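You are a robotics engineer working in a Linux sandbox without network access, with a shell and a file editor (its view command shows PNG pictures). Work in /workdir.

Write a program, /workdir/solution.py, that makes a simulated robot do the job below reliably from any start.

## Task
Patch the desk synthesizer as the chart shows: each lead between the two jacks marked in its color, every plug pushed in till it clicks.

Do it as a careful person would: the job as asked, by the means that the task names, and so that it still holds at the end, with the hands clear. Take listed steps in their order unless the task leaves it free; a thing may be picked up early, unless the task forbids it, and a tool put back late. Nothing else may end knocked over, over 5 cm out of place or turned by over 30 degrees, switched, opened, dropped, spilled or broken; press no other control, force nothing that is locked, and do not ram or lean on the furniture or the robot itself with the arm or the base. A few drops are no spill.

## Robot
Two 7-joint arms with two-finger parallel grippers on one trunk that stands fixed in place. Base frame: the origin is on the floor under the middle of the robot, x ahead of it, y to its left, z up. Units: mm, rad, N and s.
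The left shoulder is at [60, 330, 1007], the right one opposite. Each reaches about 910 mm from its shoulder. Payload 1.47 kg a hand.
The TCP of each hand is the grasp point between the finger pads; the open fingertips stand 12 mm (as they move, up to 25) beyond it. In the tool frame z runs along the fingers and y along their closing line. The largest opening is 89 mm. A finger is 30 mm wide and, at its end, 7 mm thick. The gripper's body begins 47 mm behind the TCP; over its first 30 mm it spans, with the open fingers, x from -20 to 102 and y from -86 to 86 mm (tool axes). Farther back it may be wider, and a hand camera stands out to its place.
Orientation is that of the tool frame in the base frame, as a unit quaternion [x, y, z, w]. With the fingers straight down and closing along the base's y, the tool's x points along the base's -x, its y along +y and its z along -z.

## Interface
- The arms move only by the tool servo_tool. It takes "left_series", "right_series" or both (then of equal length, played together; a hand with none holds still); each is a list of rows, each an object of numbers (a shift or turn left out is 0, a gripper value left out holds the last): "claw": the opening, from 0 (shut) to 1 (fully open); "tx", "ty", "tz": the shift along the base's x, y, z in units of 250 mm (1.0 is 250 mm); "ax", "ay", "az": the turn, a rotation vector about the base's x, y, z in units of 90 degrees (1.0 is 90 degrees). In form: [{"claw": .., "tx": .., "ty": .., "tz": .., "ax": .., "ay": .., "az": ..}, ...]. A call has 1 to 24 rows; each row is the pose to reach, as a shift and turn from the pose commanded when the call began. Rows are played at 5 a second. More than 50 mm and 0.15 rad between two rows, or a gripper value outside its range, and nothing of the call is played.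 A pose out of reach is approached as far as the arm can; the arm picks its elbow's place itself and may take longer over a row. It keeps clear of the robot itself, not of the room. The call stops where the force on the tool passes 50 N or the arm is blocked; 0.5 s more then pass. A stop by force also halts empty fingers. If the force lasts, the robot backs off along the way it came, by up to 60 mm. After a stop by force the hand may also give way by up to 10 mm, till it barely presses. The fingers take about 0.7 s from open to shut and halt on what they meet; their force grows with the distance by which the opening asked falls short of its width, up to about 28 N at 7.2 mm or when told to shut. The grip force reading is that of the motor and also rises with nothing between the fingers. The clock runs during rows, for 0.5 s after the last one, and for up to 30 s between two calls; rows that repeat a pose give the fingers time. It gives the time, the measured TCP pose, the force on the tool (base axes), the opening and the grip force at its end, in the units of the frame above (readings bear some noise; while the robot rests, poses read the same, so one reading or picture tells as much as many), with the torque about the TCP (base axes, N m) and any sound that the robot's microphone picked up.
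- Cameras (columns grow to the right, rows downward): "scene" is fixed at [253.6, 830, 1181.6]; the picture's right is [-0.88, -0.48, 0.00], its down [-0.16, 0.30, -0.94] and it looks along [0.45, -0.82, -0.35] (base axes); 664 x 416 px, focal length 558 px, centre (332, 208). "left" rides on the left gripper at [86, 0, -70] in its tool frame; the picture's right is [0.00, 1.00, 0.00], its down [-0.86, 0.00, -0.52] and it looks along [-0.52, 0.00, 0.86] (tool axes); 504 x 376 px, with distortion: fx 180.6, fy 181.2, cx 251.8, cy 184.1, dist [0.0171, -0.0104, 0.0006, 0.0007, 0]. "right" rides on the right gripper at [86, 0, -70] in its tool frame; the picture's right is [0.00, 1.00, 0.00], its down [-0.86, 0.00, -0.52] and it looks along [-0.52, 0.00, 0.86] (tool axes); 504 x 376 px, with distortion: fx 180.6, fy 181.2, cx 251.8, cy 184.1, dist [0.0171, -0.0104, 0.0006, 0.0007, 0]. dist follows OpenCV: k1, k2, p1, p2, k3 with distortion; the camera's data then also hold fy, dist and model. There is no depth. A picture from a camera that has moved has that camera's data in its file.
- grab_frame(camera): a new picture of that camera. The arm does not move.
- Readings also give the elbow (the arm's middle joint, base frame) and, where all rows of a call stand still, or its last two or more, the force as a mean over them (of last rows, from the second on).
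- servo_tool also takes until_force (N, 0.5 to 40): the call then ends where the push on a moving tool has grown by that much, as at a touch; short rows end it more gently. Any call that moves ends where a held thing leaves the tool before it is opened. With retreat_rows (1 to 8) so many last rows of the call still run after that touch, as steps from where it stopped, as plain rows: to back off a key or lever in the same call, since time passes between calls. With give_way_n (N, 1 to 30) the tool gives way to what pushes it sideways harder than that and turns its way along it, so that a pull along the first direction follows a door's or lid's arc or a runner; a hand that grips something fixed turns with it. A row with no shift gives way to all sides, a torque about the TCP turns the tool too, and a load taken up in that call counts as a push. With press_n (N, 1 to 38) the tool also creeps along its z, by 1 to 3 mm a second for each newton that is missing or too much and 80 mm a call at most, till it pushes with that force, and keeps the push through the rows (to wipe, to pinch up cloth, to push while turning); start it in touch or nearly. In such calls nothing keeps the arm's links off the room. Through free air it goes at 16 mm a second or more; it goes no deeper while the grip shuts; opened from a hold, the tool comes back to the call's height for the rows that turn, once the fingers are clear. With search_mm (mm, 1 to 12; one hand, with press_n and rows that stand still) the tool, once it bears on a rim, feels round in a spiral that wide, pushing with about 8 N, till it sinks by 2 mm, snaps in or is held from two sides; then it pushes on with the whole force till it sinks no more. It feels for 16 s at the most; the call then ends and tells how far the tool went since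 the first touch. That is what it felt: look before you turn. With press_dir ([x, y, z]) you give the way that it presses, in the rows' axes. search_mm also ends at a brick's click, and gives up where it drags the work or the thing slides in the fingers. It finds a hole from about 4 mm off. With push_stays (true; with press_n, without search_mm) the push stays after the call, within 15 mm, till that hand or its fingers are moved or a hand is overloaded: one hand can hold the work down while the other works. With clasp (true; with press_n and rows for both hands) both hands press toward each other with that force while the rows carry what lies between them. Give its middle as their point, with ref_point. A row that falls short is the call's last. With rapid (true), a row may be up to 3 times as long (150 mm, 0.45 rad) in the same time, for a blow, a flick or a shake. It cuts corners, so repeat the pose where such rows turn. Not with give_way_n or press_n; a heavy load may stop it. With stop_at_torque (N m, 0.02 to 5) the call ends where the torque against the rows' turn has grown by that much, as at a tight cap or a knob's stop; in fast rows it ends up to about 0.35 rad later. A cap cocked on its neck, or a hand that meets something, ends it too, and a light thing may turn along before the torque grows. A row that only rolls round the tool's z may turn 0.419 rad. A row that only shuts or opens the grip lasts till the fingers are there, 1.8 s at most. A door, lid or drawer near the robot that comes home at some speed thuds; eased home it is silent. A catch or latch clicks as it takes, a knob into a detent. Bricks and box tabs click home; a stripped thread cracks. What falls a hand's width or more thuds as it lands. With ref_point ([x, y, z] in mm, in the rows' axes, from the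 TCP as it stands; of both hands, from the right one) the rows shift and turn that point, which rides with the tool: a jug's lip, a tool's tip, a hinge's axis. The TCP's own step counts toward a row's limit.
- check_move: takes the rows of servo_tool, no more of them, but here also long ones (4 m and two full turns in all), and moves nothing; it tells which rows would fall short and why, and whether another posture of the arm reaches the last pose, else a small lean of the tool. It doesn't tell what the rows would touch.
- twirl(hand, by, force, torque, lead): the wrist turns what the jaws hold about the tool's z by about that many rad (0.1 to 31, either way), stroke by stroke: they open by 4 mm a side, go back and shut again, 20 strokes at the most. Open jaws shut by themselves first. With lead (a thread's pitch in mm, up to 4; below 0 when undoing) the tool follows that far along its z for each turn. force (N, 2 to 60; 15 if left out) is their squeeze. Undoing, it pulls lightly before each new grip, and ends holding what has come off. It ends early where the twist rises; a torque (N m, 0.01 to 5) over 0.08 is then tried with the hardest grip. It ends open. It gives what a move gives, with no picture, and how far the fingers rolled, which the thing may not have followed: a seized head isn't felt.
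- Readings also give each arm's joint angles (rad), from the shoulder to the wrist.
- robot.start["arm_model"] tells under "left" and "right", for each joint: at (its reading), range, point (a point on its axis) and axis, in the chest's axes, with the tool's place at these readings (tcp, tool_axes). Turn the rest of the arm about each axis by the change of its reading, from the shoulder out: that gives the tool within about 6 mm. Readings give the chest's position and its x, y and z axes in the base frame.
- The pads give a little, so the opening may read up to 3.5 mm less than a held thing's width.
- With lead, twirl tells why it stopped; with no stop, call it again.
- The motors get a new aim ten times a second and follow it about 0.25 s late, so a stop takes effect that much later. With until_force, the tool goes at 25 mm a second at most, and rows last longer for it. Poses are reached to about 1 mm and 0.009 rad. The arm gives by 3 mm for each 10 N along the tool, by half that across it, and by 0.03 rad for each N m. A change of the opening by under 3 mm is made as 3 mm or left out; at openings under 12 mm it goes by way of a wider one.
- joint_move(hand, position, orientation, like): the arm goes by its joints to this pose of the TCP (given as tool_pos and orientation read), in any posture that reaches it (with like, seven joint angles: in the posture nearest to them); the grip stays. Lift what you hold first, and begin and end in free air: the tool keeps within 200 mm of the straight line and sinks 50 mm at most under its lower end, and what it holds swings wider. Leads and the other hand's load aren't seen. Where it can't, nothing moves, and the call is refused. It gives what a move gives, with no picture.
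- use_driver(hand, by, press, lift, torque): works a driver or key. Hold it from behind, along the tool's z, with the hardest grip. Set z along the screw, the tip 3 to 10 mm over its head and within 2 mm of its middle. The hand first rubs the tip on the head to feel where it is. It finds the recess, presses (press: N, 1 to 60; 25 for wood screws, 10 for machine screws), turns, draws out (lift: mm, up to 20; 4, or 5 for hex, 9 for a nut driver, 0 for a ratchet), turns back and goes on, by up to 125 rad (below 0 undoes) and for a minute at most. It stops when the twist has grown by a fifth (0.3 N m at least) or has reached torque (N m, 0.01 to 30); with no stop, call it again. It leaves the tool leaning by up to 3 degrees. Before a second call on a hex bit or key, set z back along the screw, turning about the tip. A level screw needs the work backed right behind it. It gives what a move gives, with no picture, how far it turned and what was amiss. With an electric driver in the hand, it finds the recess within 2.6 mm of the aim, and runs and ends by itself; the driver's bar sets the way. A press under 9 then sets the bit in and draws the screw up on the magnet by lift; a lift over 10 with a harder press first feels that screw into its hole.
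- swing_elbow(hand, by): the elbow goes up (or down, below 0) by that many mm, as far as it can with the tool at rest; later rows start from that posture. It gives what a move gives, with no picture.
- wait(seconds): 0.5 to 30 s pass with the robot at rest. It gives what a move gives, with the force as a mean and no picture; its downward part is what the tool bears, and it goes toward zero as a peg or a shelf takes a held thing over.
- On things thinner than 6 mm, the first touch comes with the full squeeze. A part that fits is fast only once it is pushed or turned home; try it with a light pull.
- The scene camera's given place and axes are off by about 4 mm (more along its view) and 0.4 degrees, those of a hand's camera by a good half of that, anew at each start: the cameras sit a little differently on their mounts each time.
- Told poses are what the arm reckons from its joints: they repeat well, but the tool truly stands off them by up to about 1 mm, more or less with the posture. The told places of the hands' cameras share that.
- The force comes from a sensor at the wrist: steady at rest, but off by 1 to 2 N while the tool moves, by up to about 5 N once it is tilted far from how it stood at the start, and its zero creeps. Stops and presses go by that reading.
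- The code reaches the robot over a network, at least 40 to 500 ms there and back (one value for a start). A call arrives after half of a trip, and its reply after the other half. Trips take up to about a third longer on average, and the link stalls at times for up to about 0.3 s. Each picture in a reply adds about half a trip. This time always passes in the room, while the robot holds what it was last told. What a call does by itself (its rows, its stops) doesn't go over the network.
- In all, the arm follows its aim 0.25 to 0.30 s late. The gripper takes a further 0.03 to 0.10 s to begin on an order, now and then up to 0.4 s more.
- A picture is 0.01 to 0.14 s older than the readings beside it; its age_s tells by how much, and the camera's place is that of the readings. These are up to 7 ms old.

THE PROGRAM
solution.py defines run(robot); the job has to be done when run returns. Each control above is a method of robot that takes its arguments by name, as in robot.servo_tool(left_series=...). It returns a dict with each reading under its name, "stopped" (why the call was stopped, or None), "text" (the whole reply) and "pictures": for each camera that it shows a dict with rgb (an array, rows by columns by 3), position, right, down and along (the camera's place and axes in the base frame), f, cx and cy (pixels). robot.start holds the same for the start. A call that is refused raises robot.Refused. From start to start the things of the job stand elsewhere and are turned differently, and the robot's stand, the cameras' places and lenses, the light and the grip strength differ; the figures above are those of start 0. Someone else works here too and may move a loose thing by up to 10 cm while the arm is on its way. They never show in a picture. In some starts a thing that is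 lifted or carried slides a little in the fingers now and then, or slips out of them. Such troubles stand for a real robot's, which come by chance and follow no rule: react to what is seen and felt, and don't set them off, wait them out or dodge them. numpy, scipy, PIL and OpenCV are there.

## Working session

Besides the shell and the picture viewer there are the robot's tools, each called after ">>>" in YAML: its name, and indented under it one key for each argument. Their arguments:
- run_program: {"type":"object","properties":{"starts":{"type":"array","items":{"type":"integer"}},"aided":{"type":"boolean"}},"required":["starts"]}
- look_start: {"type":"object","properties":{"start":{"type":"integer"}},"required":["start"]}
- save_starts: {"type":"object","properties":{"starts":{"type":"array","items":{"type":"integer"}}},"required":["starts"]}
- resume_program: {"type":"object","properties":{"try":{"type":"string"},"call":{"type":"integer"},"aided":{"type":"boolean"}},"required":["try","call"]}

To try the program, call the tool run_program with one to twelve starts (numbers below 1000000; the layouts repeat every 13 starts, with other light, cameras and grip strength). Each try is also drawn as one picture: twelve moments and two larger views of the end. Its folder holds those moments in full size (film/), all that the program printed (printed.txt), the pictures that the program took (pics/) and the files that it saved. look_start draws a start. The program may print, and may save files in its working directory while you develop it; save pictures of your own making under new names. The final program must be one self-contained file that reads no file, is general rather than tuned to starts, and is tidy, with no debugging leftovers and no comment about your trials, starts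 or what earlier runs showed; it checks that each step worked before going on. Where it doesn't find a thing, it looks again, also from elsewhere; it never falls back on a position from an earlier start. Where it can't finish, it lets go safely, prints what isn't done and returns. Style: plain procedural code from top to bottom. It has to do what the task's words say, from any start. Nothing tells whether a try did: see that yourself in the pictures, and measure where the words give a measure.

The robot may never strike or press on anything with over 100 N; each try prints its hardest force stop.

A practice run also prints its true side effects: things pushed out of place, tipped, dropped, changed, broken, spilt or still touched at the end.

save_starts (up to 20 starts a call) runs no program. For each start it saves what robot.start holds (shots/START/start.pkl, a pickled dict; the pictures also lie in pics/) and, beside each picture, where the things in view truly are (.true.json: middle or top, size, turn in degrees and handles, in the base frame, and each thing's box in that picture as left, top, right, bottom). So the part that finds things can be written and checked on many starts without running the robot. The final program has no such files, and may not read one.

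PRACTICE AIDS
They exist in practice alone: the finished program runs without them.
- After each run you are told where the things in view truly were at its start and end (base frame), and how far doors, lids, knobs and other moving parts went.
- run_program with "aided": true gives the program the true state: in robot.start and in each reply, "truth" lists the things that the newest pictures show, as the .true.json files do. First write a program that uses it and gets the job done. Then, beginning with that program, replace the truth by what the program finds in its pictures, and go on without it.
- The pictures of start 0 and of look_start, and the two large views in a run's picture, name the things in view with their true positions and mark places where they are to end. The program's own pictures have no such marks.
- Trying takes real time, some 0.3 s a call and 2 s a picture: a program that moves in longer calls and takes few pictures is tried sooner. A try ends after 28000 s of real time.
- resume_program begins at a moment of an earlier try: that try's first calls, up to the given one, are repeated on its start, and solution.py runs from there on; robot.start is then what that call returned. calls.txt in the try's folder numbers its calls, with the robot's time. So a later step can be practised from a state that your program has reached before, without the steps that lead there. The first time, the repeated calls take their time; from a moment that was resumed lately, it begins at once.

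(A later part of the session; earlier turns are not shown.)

>>> run_program:
  starts: [14,15,16,18,19,20,21,25]
  aided: true

```text
start 14: the program ran to its end; ended at 1150 s after 640 calls; force stops 0; side effects: none; picture: runs/033_start14/film.png
truly, at the start (base frame, mm): red patch lead middle [587.0, 303.0, 745.0]; red plug middle [670.0, 361.0, 746.0], turned 132.0 degrees; red plug middle [687.0, 333.0, 747.0], turned 103.0 degrees; blue patch lead middle [626.0, -397.0, 743.0]; blue plug middle [719.0, -345.0, 746.0], turned -71.0 degrees; blue plug middle [732.0, -383.0, 746.0], turned -71.0 degrees; green patch lead middle [738.0, 272.0, 743.0]; green plug middle [829.0, 327.0, 746.0], turned -70.0 degrees; green plug middle [843.0, 290.0, 746.0], turned -70.0 degrees; yellow patch lead middle [694.0, -238.0, 743.0]; yellow plug middle [796.0, -208.0, 746.0], turned -85.0 degrees; yellow plug middle [800.0, -248.0, 746.0], turned -85.0 degrees; orange patch lead middle [630.0, 439.0, 743.0]; orange plug middle [714.0, 509.0, 746.0], turned -59.0 degrees; orange plug middle [729.0, 471.0, 746.0], turned -59.0 degrees; purple patch lead middle [607.0, -308.0, 743.0]
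truly, at the end (base frame, mm): red patch lead middle [716.0, 99.0, 873.0]; red plug middle [652.0, 200.0, 808.0], turned -118.0 degrees; red plug middle [719.0, -15.0, 808.0], turned -67.0 degrees; blue patch lead middle [735.0, 152.0, 855.0]; blue plug middle [697.0, 188.0, 808.0], turned -56.0 degrees; blue plug middle [659.0, 132.0, 809.0], turned -52.0 degrees; green patch lead middle [737.0, 103.0, 847.0]; green plug middle [712.0, 52.0, 808.0], turned 96.0 degrees; green plug middle [663.0, 98.0, 808.0], turned 67.0 degrees; yellow patch lead middle [730.0, -60.0, 901.0]; yellow plug middle [678.0, -37.0, 808.0], turned -57.0 degrees; yellow plug middle [727.0, -83.0, 808.0], turned -56.0 degrees; orange patch lead middle [714.0, -5.0, 890.0]; orange plug middle [682.0, -70.0, 808.0], turned 67.0 degrees; orange plug middle [667.0, 65.0, 808.0], turned 55.0 degrees; purple patch lead middle [717.0, 8.0, 888.0]
green 2; blue 2; red 2; yellow 2; purple 2; orange 2;

start 15: the program ran to its end; ended at 1081 s after 766 calls; force stops 0; side effects: none; picture: runs/033_start15/film.png
truly, at the start (base frame, mm): red patch lead middle [617.0, 180.0, 744.0]; red plug middle [705.0, 243.0, 746.0], turned -63.0 degrees; red plug middle [720.0, 201.0, 746.0], turned -67.0 degrees; blue patch lead middle [739.0, -426.0, 743.0]; blue plug middle [846.0, -426.0, 746.0], turned -101.0 degrees; blue plug middle [839.0, -466.0, 746.0], turned -101.0 degrees; green patch lead middle [659.0, 189.0, 744.0]; green plug middle [760.0, 149.0, 746.0], turned -121.0 degrees; green plug middle [736.0, 119.0, 746.0], turned -123.0 degrees; yellow patch lead middle [644.0, -345.0, 743.0]; yellow plug middle [754.0, -335.0, 746.0], turned -94.0 degrees; yellow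 plug middle [743.0, -375.0, 746.0], turned -95.0 degrees; orange patch lead middle [503.0, 379.0, 742.0]; orange plug middle [607.0, 355.0, 746.0], turned -114.0 degrees; orange plug middle [591.0, 318.0, 746.0], turned -114.0 degrees; purple patch lead middle [558.0, -411.0, 743.0]
truly, at the end (base frame, mm): red patch lead middle [761.0, 221.0, 871.0]; red plug middle [853.0, 296.0, 808.0], turned 155.0 degrees; red plug middle [646.0, 207.0, 808.0], turned 169.0 degrees; blue patch lead middle [811.0, 215.0, 877.0]; blue plug middle [786.0, 282.0, 808.0], turned 50.0 degrees; blue plug middle [846.0, 250.0, 808.0], turned 41.0 degrees; green patch lead middle [756.0, 199.0, 871.0]; green plug middle [713.0, 221.0, 808.0], turned 1.0 degrees; green plug middle [753.0, 275.0, 808.0], turned -10.0 degrees; yellow patch lead middle [613.0, 187.0, 899.0]; yellow plug middle [580.0, 192.0, 808.0], turned 34.0 degrees; yellow plug middle [620.0, 246.0, 808.0], turned 43.0 degrees; orange patch lead middle [654.0, 233.0, 902.0]; orange plug middle [720.0, 268.0, 808.0], turned 167.0 degrees; orange plug middle [587.0, 239.0, 808.0], turned -70.0 degrees; purple patch lead middle [660.0, 219.0, 895.0]
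truly, parts that move: wobble knob turns from 0 (shut) to 270 (open) degrees: 0 at the start, 0 to 0 on the way, 0 at the end
green lead: the fingers missed the cable
green lead: it has to be laid out and taken again
green 2; blue 2; red 2; yellow 2; purple 2; orange lead: the robot refused joint_move: it found no way there; nothing moved
orange lead: a hand could not get to its place
orange 2;

start 16: the program ran to its end; ended at 1025 s after 680 calls; force stops 0; side effects: none; picture: runs/033_start16/film.png
truly, at the start (base frame, mm): red patch lead middle [693.0, 405.0, 744.0]; red plug middle [797.0, 412.0, 746.0], turned -97.0 degrees; red plug middle [797.0, 378.0, 746.0], turned -96.0 degrees; blue patch lead middle [713.0, -221.0, 743.0]; blue plug middle [820.0, -219.0, 746.0], turned -100.0 degrees; blue plug middle [813.0, -259.0, 746.0], turned -100.0 degrees; green patch lead middle [628.0, 276.0, 743.0]; green plug middle [719.0, 331.0, 746.0], turned -70.0 degrees; green plug middle [733.0, 293.0, 746.0], turned -70.0 degrees; yellow patch lead middle [601.0, -219.0, 743.0]; yellow plug middle [699.0, -177.0, 746.0], turned -79.0 degrees; yellow plug middle [708.0, -217.0, 746.0], turned -76.0 degrees; orange patch lead middle [598.0, 436.0, 743.0]; orange plug middle [687.0, 506.0, 746.0], turned -63.0 degrees; orange plug middle [695.0, 461.0, 747.0], turned -55.0 degrees; purple patch lead middle [614.0, -314.0, 743.0]
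truly, at the end (base frame, mm): red patch lead middle [684.0, 93.0, 879.0]; red plug middle [637.0, 203.0, 808.0], turned -113.0 degrees; red plug middle [678.0, -19.0, 808.0], turned -115.0 degrees; blue patch lead middle [709.0, 138.0, 856.0]; blue plug middle [636.0, 135.0, 808.0], turned 142.0 degrees; blue plug middle [681.0, 185.0, 808.0], turned 85.0 degrees; green patch lead middle [709.0, 98.0, 858.0]; green plug middle [679.0, 49.0, 809.0], turned 61.0 degrees; green plug middle [636.0, 101.0, 808.0], turned 61.0 degrees; yellow patch lead middle [686.0, -59.0, 899.0]; yellow plug middle [634.0, -35.0, 808.0], turned -63.0 degrees; yellow plug middle [677.0, -87.0, 808.0], turned -59.0 degrees; orange patch lead middle [654.0, -6.0, 902.0]; orange plug middle [635.0, 67.0, 808.0], turned -121.0 degrees; orange plug middle [633.0, -69.0, 808.0], turned -98.0 degrees; purple patch lead middle [681.0, 6.0, 885.0]
green 2; blue 2; red 2; yellow 2; purple 2; orange lead: the robot refused joint_move: it found no way there; nothing moved
orange 2;

start 18: the program ran to its end; ended at 1420 s after 986 calls; force stops 0; side effects: sy red lead a on the floor; sy red lead b on the floor; picture: runs/033_start18/film.png
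truly, at the start (base frame, mm): red patch lead middle [584.0, 282.0, 746.0]; red plug middle [682.0, 273.0, 746.0], turned 93.0 degrees; red plug middle [671.0, 224.0, 746.0], turned 53.0 degrees; blue patch lead middle [719.0, -439.0, 743.0]; blue plug middle [819.0, -477.0, 746.0], turned -121.0 degrees; blue plug middle [798.0, -511.0, 746.0], turned -121.0 degrees; green patch lead middle [656.0, 216.0, 743.0]; green plug middle [760.0, 188.0, 746.0], turned -116.0 degrees; green plug middle [740.0, 153.0, 746.0], turned -114.0 degrees; yellow patch lead middle [564.0, -351.0, 743.0]; yellow plug middle [667.0, -322.0, 746.0], turned -85.0 degrees; yellow plug middle [670.0, -362.0, 746.0], turned -85.0 degrees; orange patch lead middle [590.0, 264.0, 746.0]; orange plug middle [663.0, 339.0, 746.0], turned -58.0 degrees; orange plug middle [695.0, 301.0, 746.0], turned -63.0 degrees; purple patch lead middle [666.0, -378.0, 744.0]
truly, at the end (base frame, mm): blue patch lead middle [773.0, -6.0, 871.0]; blue plug middle [698.0, -7.0, 808.0], turned 124.0 degrees; blue plug middle [750.0, 37.0, 808.0], turned 105.0 degrees; green patch lead middle [764.0, -56.0, 863.0]; green plug middle [693.0, -40.0, 808.0], turned -121.0 degrees; green plug middle [728.0, -97.0, 808.0], turned -122.0 degrees; yellow patch lead middle [712.0, -215.0, 901.0]; yellow plug middle [672.0, -174.0, 808.0], turned -62.0 degrees; yellow plug middle [707.0, -232.0, 808.0], turned -75.0 degrees; orange patch lead middle [665.0, -163.0, 863.0]; orange plug middle [621.0, -173.0, 761.0], turned 64.0 degrees; orange plug middle [688.0, -74.0, 808.0], turned 64.0 degrees; purple patch lead middle [726.0, -147.0, 884.0]; purple plug middle [682.0, -107.0, 808.0], turned -8.0 degrees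; purple plug middle [677.0, -141.0, 808.0], turned -47.0 degrees; amplifier knob middle [754.0, -239.0, 806.0], turned to 0.0 degrees (shut 0.0, open 270.0)
truly, parts that move: amplifier knob turns from 0 (shut) to 270 (open) degrees: 0 at the start, 0 to 0 on the way, 0 at the end
green 2; blue 2; red lead: the fingers missed the cable
red lead: it has to be laid out and taken again
red lead: it has to be laid out and taken again
red lead: the lead is not to be seen on the table
red lead: the robot refused joint_move: it found no way there; nothing moved
red lead: the lead is not to be seen on the table
red lead: the lead is not to be seen on the table
red lead: the lead is not to be seen on the table
red lead: the robot refused joint_move: it found no way there; nothing moved
red lead: the lead is not to be seen on the table
red lead: the lead is not to be seen on the table
red lead: the lead is not to be seen on the table
red 0; yellow 2; purple lead: a hand could not get to its place
purple 2; orange lead: the fingers missed the cable
orange 2;

start 19: the program ran to its end; ended at 931 s after 625 calls; force stops 0; side effects: none; picture: runs/033_start19/film.png
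truly, at the start (base frame, mm): red patch lead middle [686.0, 297.0, 743.0]; red plug middle [783.0, 345.0, 746.0], turned -74.0 degrees; red plug middle [792.0, 305.0, 746.0], turned -74.0 degrees; blue patch lead middle [697.0, -376.0, 743.0]; blue plug middle [801.0, -404.0, 746.0], turned -119.0 degrees; blue plug middle [782.0, -439.0, 746.0], turned -119.0 degrees; green patch lead middle [646.0, 203.0, 751.0]; green plug middle [743.0, 243.0, 746.0], turned 114.0 degrees; green plug middle [746.0, 219.0, 746.0], turned 96.0 degrees; yellow patch lead middle [711.0, -255.0, 743.0]; yellow plug middle [818.0, -250.0, 746.0], turned -98.0 degrees; yellow plug middle [812.0, -290.0, 746.0], turned -98.0 degrees; orange patch lead middle [624.0, 441.0, 743.0]; orange plug middle [727.0, 410.0, 746.0], turned -118.0 degrees; orange plug middle [708.0, 375.0, 746.0], turned -118.0 degrees; purple patch lead middle [571.0, -285.0, 743.0]
truly, at the end (base frame, mm): red patch lead middle [714.0, 44.0, 877.0]; red plug middle [685.0, 159.0, 808.0], turned -130.0 degrees; red plug middle [685.0, -66.0, 808.0], turned -128.0 degrees; blue patch lead middle [749.0, 90.0, 863.0]; blue plug middle [672.0, 93.0, 808.0], turned 116.0 degrees; blue plug middle [725.0, 134.0, 808.0], turned 113.0 degrees; green patch lead middle [733.0, 35.0, 856.0]; green plug middle [665.0, 59.0, 809.0], turned -136.0 degrees; green plug middle [699.0, 1.0, 809.0], turned -99.0 degrees; yellow patch lead middle [684.0, -113.0, 900.0]; yellow plug middle [672.0, -133.0, 809.0], turned 118.0 degrees; yellow plug middle [639.0, -74.0, 808.0], turned 114.0 degrees; orange patch lead middle [676.0, -49.0, 894.0]; orange plug middle [659.0, 26.0, 808.0], turned -130.0 degrees; orange plug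 middle [633.0, -107.0, 808.0], turned -117.0 degrees; purple patch lead middle [692.0, -44.0, 885.0]
green 2; blue 2; red 2; yellow 2; purple 2; orange 2;

start 20: the program ran to its end; ended at 967 s after 615 calls; force stops 0; side effects: none; picture: runs/033_start20/film.png
truly, at the start (base frame, mm): red patch lead middle [744.0, 294.0, 744.0]; red plug middle [826.0, 363.0, 746.0], turned -61.0 degrees; red plug middle [844.0, 328.0, 746.0], turned -62.0 degrees; blue patch lead middle [588.0, -467.0, 743.0]; blue plug middle [687.0, -428.0, 746.0], turned -79.0 degrees; blue plug middle [695.0, -467.0, 746.0], turned -79.0 degrees; green patch lead middle [744.0, 264.0, 745.0]; green plug middle [849.0, 247.0, 746.0], turned -109.0 degrees; green plug middle [835.0, 208.0, 746.0], turned -112.0 degrees; yellow patch lead middle [619.0, -238.0, 743.0]; yellow plug middle [726.0, -234.0, 746.0], turned -98.0 degrees; yellow plug middle [720.0, -273.0, 746.0], turned -98.0 degrees; orange patch lead middle [639.0, 320.0, 743.0]; orange plug middle [709.0, 401.0, 746.0], turned -52.0 degrees; orange plug middle [734.0, 370.0, 746.0], turned -52.0 degrees; purple patch lead middle [661.0, -328.0, 743.0]
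truly, at the end (base frame, mm): red patch lead middle [688.0, 46.0, 883.0]; red plug middle [689.0, -63.0, 808.0], turned 66.0 degrees; red plug middle [637.0, 156.0, 809.0], turned 61.0 degrees; blue patch lead middle [708.0, 99.0, 876.0]; blue plug middle [681.0, 140.0, 808.0], turned -74.0 degrees; blue plug middle [639.0, 88.0, 808.0], turned -61.0 degrees; green patch lead middle [714.0, 49.0, 871.0]; green plug middle [686.0, 4.0, 808.0], turned 88.0 degrees; green plug middle [641.0, 54.0, 808.0], turned 67.0 degrees; yellow patch lead middle [700.0, -115.0, 897.0]; yellow plug middle [691.0, -131.0, 809.0], turned 129.0 degrees; yellow plug middle [645.0, -82.0, 808.0], turned 118.0 degrees; orange patch lead middle [678.0, -49.0, 893.0]; orange plug middle [642.0, 20.0, 808.0], turned -123.0 degrees; orange plug middle [647.0, -116.0, 808.0], turned -110.0 degrees; purple patch lead middle [685.0, -38.0, 891.0]
green 2; blue 2; red 2; yellow 2; purple 2; orange 2;

start 21: the program crashed; ended at 1102 s after 761 calls; force stops 0; side effects: sy blue lead a on the floor; sy blue lead b on the floor; sy red lead is still touched; sy yellow lead is still touched; picture: runs/033_start21/film.png
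truly, at the start (base frame, mm): red patch lead middle [768.0, 152.0, 743.0]; red plug middle [827.0, 146.0, 746.0], turned -56.0 degrees; red plug middle [849.0, 112.0, 746.0], turned -56.0 degrees; blue patch lead middle [737.0, -472.0, 744.0]; blue plug middle [840.0, -512.0, 746.0], turned -123.0 degrees; blue plug middle [804.0, -553.0, 746.0], turned -125.0 degrees; green patch lead middle [630.0, 118.0, 743.0]; green plug middle [721.0, 174.0, 746.0], turned -69.0 degrees; green plug middle [735.0, 137.0, 746.0], turned -69.0 degrees; yellow patch lead middle [644.0, -336.0, 743.0]; yellow plug middle [751.0, -330.0, 746.0], turned -97.0 degrees; yellow plug middle [746.0, -369.0, 746.0], turned -97.0 degrees; orange patch lead middle [756.0, 347.0, 743.0]; orange plug middle [855.0, 306.0, 746.0], turned -124.0 degrees; orange plug middle [833.0, 272.0, 746.0], turned -124.0 degrees; purple patch lead middle [706.0, -440.0, 743.0]
truly, at the end (base frame, mm): red patch lead middle [540.0, 304.0, 937.0]; red plug middle [538.0, 205.0, 844.0], turned 55.0 degrees; red plug middle [522.0, 428.0, 857.0], turned 50.0 degrees; blue patch lead middle [386.0, 206.0, 7.0]; green patch lead middle [595.0, 309.0, 894.0]; green plug middle [510.0, 328.0, 857.0], turned -115.0 degrees; green plug middle [546.0, 272.0, 843.0], turned -131.0 degrees; yellow patch lead middle [582.0, -402.0, 1050.0]; yellow plug middle [579.0, -405.0, 906.0], turned 87.0 degrees; yellow plug middle [589.0, -361.0, 1003.0], turned 72.0 degrees; orange patch lead middle [759.0, 351.0, 743.0]; orange plug middle [855.0, 305.0, 746.0], turned -124.0 degrees; orange plug middle [832.0, 272.0, 746.0], turned -126.0 degrees; purple patch lead middle [731.0, -546.0, 743.0]; purple plug middle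 [793.0, -454.0, 746.0], turned -40.0 degrees; purple plug middle [810.0, -480.0, 746.0], turned -39.0 degrees
green lead: it has to be laid out and taken again
green lead: the fingers missed the cable
green lead: the fingers missed the cable
green lead: the fingers missed the cable
green 2; blue lead: the robot refused joint_move: it found no way there; nothing moved
blue 2; red lead: it has to be laid out and taken again
red lead: it has to be laid out and taken again
red lead: it has to be laid out and taken again
red lead: the fingers missed the cable
red lead: a hand could not get to its place
red 2; yellow lead: the fingers missed the cable
yellow lead: a hand could not get to its place
Traceback (most recent call last):
  File "solution.py", line 1100, in run
    print(colour, len(patch_lead(colour, patch.pop(colour))), end='; ')
                      ~~~~~~~~~~^^^^^^^^^^^^^^^^^^^^^^^^^^^
  File "solution.py", line 1057, in patch_lead
    back_out(lead)
    ~~~~~~~~^^^^^^
  File "solution.py", line 1042, in back_out
    put_down(holder)
    ~~~~~~~~^^^^^^^^
  File "solution.py", line 850, in put_down
    y = lanes[sample(lead_map(view), view, strip + np.outer(lanes, [0, 1, 0])[:, None]).sum(1).argmin()]
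              ~~~~~~~~~~~~~~~~~~~~~~~~~~~~~~~~~~~~~~~~~~~~~~~~~~~~~~~~~~~~~~~~~~~~~~~~~~~~~~~~~~~~~~~^^
ValueError: attempt to get argmin of an empty sequence

start 25: the program ran to its end; ended at 889 s after 641 calls; force stops 0; side effects: none; picture: runs/033_start25/film.png
truly, at the start (base frame, mm): red patch lead middle [547.0, 206.0, 743.0]; red plug middle [651.0, 224.0, 746.0], turned -91.0 degrees; red plug middle [651.0, 184.0, 746.0], turned -91.0 degrees; blue patch lead middle [598.0, -449.0, 743.0]; blue plug middle [699.0, -484.0, 746.0], turned -120.0 degrees; blue plug middle [679.0, -519.0, 746.0], turned -120.0 degrees; green patch lead middle [690.0, 141.0, 743.0]; green plug middle [787.0, 185.0, 746.0], turned -77.0 degrees; green plug middle [796.0, 146.0, 746.0], turned -77.0 degrees; yellow patch lead middle [633.0, -338.0, 743.0]; yellow plug middle [740.0, -329.0, 746.0], turned -96.0 degrees; yellow plug middle [736.0, -369.0, 746.0], turned -96.0 degrees; orange patch lead middle [508.0, 355.0, 742.0]; orange plug middle [615.0, 345.0, 746.0], turned -106.0 degrees; orange plug middle [604.0, 307.0, 746.0], turned -106.0 degrees; purple patch lead middle [689.0, -512.0, 747.0]
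truly, at the end (base frame, mm): red patch lead middle [721.0, -46.0, 876.0]; red plug middle [671.0, 62.0, 808.0], turned -121.0 degrees; red plug middle [711.0, -159.0, 809.0], turned -116.0 degrees; blue patch lead middle [739.0, 3.0, 878.0]; blue plug middle [715.0, 45.0, 808.0], turned -73.0 degrees; blue plug middle [670.0, -6.0, 808.0], turned -62.0 degrees; green patch lead middle [746.0, -53.0, 860.0]; green plug middle [712.0, -91.0, 808.0], turned 80.0 degrees; green plug middle [669.0, -39.0, 808.0], turned 49.0 degrees; yellow patch lead middle [732.0, -199.0, 892.0]; yellow plug middle [710.0, -227.0, 808.0], turned 116.0 degrees; yellow plug middle [667.0, -175.0, 808.0], turned 105.0 degrees; orange patch lead middle [702.0, -146.0, 894.0]; orange plug middle [666.0, -209.0, 808.0], turned 62.0 degrees; orange plug middle [668.0, -73.0, 808.0], turned 60.0 degrees; purple patch lead middle [706.0, -152.0, 886.0]
truly, parts that move: wobble knob turns from 0 (shut) to 270 (open) degrees: 0 at the start, 0 to 0 on the way, 0 at the end
green 2; blue 2; red 2; yellow 2; purple 2; orange 2;
```

```bash
cd /workdir && ls && wc -l src/*.py && cat src/p0_head.py src/p4_move.py
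```

```text
dev
pics
runs
shots
solution.py
src
src_v1
src_v2
start0
sv
v
   96 src/p0_head.py
   77 src/p1_cam.py
  127 src/p2_panel.py
  158 src/p3_plug.py
  137 src/p4_move.py
  512 src/p5_job.py
 1107 total
"""Patch the desk synthesizer as its chart shows.

The hand cameras find the panel and read the chart. For each lead the nearer hand, the holder,
pinches the cable and lifts it, so that both plugs hang pin down. The other hand takes one plug
after the other from the air and pushes it into its jack till it clicks. The holder keeps the
cable up meanwhile and then leans its arch back, away from the jacks that are still open.
Lengths are in mm, forces in N and angles in rad, in the base frame.
"""
import itertools

import cv2
import numpy as np
from scipy.optimize import least_squares
from scipy.sparse.csgraph import dijkstra
from scipy.spatial.distance import cdist
from scipy.spatial.transform import Rotation
import pickle, time  #DBG

UP = np.array([0.0, 0.0, 1.0])
SIDE = {"left": 1, "right": -1}
OTHER = {"left": "right", "right": "left"}

# The panel, from its middle: to the right, to the back, up. Each module has a back jack and two front jacks.
MODULES = 68.0 * np.arange(-2, 3)
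JACKS = np.array([(u + du, v, 0) for u in MODULES for du, v in ((0, -8.5), (-17, -52.5), (17, -52.5))])
SCREWS = np.array([(u + du, v, -0.6) for u in MODULES for du in (-27, 27) for v in (-78.5, 78.5)])
KNOBS = np.array([(u, 41, 0) for u in MODULES])
MARKS = np.vstack([JACKS, SCREWS])
TABLE_HEIGHT = 740.0
PANEL_RISE = 56.7
CHART_SCALE, CHART_LEAN, CHART_RISE = 1.15, np.radians(30), 152.5

# A plug along its axis, from its middle: the end of its sleeve, both ends of its body and its pin's tip.
SLEEVE_END, BODY_BACK, BODY_FRONT, PIN_TIP = -25.5, -15.5, 10.5, 25.5
BODY_RADIUS = 6.0

# How far the fingers lean forward from straight down: to insert a plug and to look around.
WORK_TILT, LEVEL_TILT = np.radians([72, 80])

# Hue (degrees) of each lead's colour, and how far from it the hue may lie.
HUES = {"red": (357, 13), "orange": (27, 15), "yellow": (56, 18), "green": (118, 35), "blue": (219, 20), "purple": (279, 25)}

state = {}


class Trouble(Exception):
    """A step did not work."""


def LOG(*a):  #DBG
    with open('log.txt', 'a') as f:  #DBG
        print('%6.1f' % state.get('reading', {}).get('time', 0), *[np.round(x, 2).tolist() if isinstance(x, (np.ndarray, float)) else x for x in a], file=f)  #DBG
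#DBG
#DBG
# ---------------------------------------------------------------- geometry

def unit(vector):
    return vector / np.linalg.norm(vector, axis=-1, keepdims=True)


def heading(azimuth):
    return np.array([np.cos(azimuth), np.sin(azimuth), 0.0])


def turn(rotation_vector):
    return Rotation.from_rotvec(rotation_vector).as_matrix()


def tilted(azimuth, tilt):
    """Tool axes with the fingers leaning forward from straight down by tilt, the camera on top."""
    along = heading(azimuth) * np.sin(tilt) - UP * np.cos(tilt)
    top = heading(azimuth) * np.cos(tilt) + UP * np.sin(tilt)
    return np.column_stack([top, np.cross(along, top), along])


def board_axes(azimuth, rise=0.0):
    """Rows: to the right, to the back and out of a board whose back is raised by the angle rise."""
    right = heading(azimuth - np.pi / 2)
    back = heading(azimuth) * np.cos(rise) + UP * np.sin(rise)
    return np.array([right, back, np.cross(right, back)])


def on_panel(panel, points):
    """Base coordinates of points on a panel that stands at (x, y, z, azimuth)."""
    return panel[:3] + np.asarray(points, float) @ board_axes(panel[3])


def on_chart(chart, points):
    """Base coordinates of panel points as drawn on a chart at (x, y, z, azimuth, lean)."""
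    return chart[:3] + CHART_SCALE * points @ board_axes(chart[3], np.pi / 2 - chart[4])


def grid(*ranges):
    return np.stack(np.meshgrid(*ranges, indexing="ij"), -1).reshape(-1, len(ranges)).astype(float)


# ---------------------------------------------------------------- the robot

class Spy:  #DBG
    def __init__(self, robot): self.robot = robot  #DBG
    def __getattr__(self, name): return getattr(self.robot, name)  #DBG
    def grab_frame(self, camera):  #DBG
        reply = self.robot.grab_frame(camera=camera); state['truth'] = reply.get('truth'); return reply  #DBG
#DBG
#DBG
# Joint angles with the elbow up and the hand bent up from the forearm, or down from it.
WRIST_RAISED = [0, 0.5, 0, 2.6, 0, -1.3, 0]
WRIST_LOWERED = [0, 0.6, 0, 1.8, 0, 0.8, 0]
ARM_REACH, HAND_LENGTH = 632.0, 258.0


def call(control, **arguments):
    """Use one of the robot's controls and keep its readings."""
    before = {h: opening(h) for h in SIDE}  #DBG
    try:
        state["reading"] = getattr(state["robot"], control)(**arguments)
    except state["robot"].Refused as refusal:
        raise Trouble(f"the robot refused {control}: {refusal}") from refusal
    state["clicked"] |= any(sound in str(state["reading"].get("heard")) for sound in ("snap", "click"))
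    for h in SIDE:  #DBG
        if control == 'servo_tool' and 1 < before[h] < 14 and 'claw' not in str(arguments.get(h + '_series')) and abs(before[h] - opening(h)) > 1.5: LOG('   opening', h, before[h], opening(h))  #DBG
    if state["reading"]["stopped"] or state["reading"].get("heard"):  #DBG
        LOG('   !', control, str(state["reading"]["stopped"])[:90], state["reading"].get("heard"))  #DBG
    return state["reading"]


def pose(hand):
    reading = state["reading"]
    return np.array(reading[hand + "_tool_pos"], float), Rotation.from_quat(reading[hand + "_orientation"]).as_matrix()


def shoulder(hand):
    return np.array([60.0, 330.0 * SIDE[hand], 1007.0])


def force(hand):
    return np.array(state["reading"][hand + "_contact_force"], float)


def opening(hand):
    return state["reading"][hand + "_opening"]


def look(hand, tag=''):
    """A picture from a hand's camera, with the camera where it truly sits as far as that is known."""
    picture = state["robot"].grab_frame(camera=hand)["pictures"][hand]
    picture = dict(picture, truth=state.pop('truth', None))  #DBG
    view = dict(picture, hand=hand, position=np.array(picture["position"], float),
                axes=np.array([picture["right"], picture["down"], picture["along"]], float))
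    state['n'] = state.get('n', 0) + 1  #DBG
    pickle.dump(dict(remounted(view, state["mounts"][hand]), poses={h: pose(h) for h in SIDE}, st={k: v for k, v in state.items() if k not in ('robot', 'reading', 'tables')}, opening={h: opening(h) for h in SIDE}), open('%03d_%s_%s.pkl' % (state['n'], hand[0], tag), 'wb'))  #DBG
    LOG('look', state['n'], hand, tag)  #DBG
    return remounted(view, state["mounts"][hand])


def row(shift, spin=np.zeros(3)):
    return dict(zip(("tx", "ty", "tz", "ax", "ay", "az"), map(float, np.r_[shift / 250, spin / (np.pi / 2)])))


def step_to(hand, position, axes):
    """The shift and the rotation vector that take a hand to a pose."""
    here, now = pose(hand)
    return position - here, Rotation.from_matrix(axes @ now.T).as_rotvec()


def move(targets, speed=200.0, width=None, **options):
    """Take the hands in straight lines to their (position, axes), easing in and out. Gives why it stopped, or None."""
    steps = {hand: step_to(hand, *target) for hand, target in targets.items()}
    length = max(max(np.linalg.norm(shift) / (speed / 5), np.linalg.norm(spin) / 0.13) for shift, spin in steps.values())
    count = int(np.ceil(1.5 * length)) + 1
    shares = np.linspace(0, 1, count + 1)
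    shares = shares ** 2 * (3 - 2 * shares)
    for first in range(0, count, 24):
        series = {hand + "_series": [row(shift * share, spin * share) for share in shares[first + 1:first + 25] - shares[first]]
                  for hand, (shift, spin) in steps.items()}
        if width is not None:
            for rows in series.values():
                rows[0]["claw"] = width / 89
        if call("servo_tool", **series, **options)["stopped"]:
            break
    return state["reading"]["stopped"]


def go(targets, speed=200.0, width=None):
    """Move through free air, and make sure that the hands have arrived."""
    for _ in range(2):
        move(targets, speed, width)
        misses = [step_to(hand, *target) for hand, target in targets.items()]
        if all(np.linalg.norm(shift) < 8 and np.linalg.norm(spin) < 0.08 for shift, spin in misses):
            return
        LOG('short', misses, [state["reading"][h + "_joint angles"] for h in targets])  #DBG
    raise Trouble("a hand could not get to its place")


def look_from(hand, position, axes, width=None, tag=''):
    go({hand: (position, axes)}, width=width)
    return look(hand, tag)


def set_fingers(hand, width):
    call("servo_tool", **{hand + "_series": [{"claw": width / 89}]})


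def holds_plug(hand):
    return 8.0 < opening(hand) < 14.5


def holds_cable(hand):
    return 1.2 < opening(hand) < 5.0


def rest_pose(hand):
    return np.array([540.0, 300.0 * SIDE[hand], 980.0]), tilted(-0.6 * SIDE[hand], LEVEL_TILT)


def take_posture(hand, position, axes, like):
    """Bring an empty hand to a pose, with its wrist bent the way it is in the posture like."""
    joints = state["reading"][hand + "_joint angles"]
    if joints[5] * like[5] < 0 or abs(joints[4]) > 1.4 or np.linalg.norm(step_to(hand, position, axes)[1]) > 2.2:
        call("joint_move", hand=hand, position=position.tolist(), like=like, orientation=Rotation.from_matrix(axes).as_quat().tolist())
    else:
        go({hand: (position, axes)}, speed=240)
    LOG('posture', hand, state["reading"][hand + "_joint angles"], state["reading"][hand + "_elbow"])  #DBG


def rest(hand):
    """Bring an empty hand to its side, elbow and wrist raised: from there the level hand reaches the whole panel."""
    take_posture(hand, *rest_pose(hand), WRIST_RAISED)
    if state["reading"][hand + "_elbow"][2] < 1200:
        call("swing_elbow", hand=hand, by=150)
        LOG('elbow', hand, state["reading"][hand + "_joint angles"], state["reading"][hand + "_elbow"])  #DBG
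```

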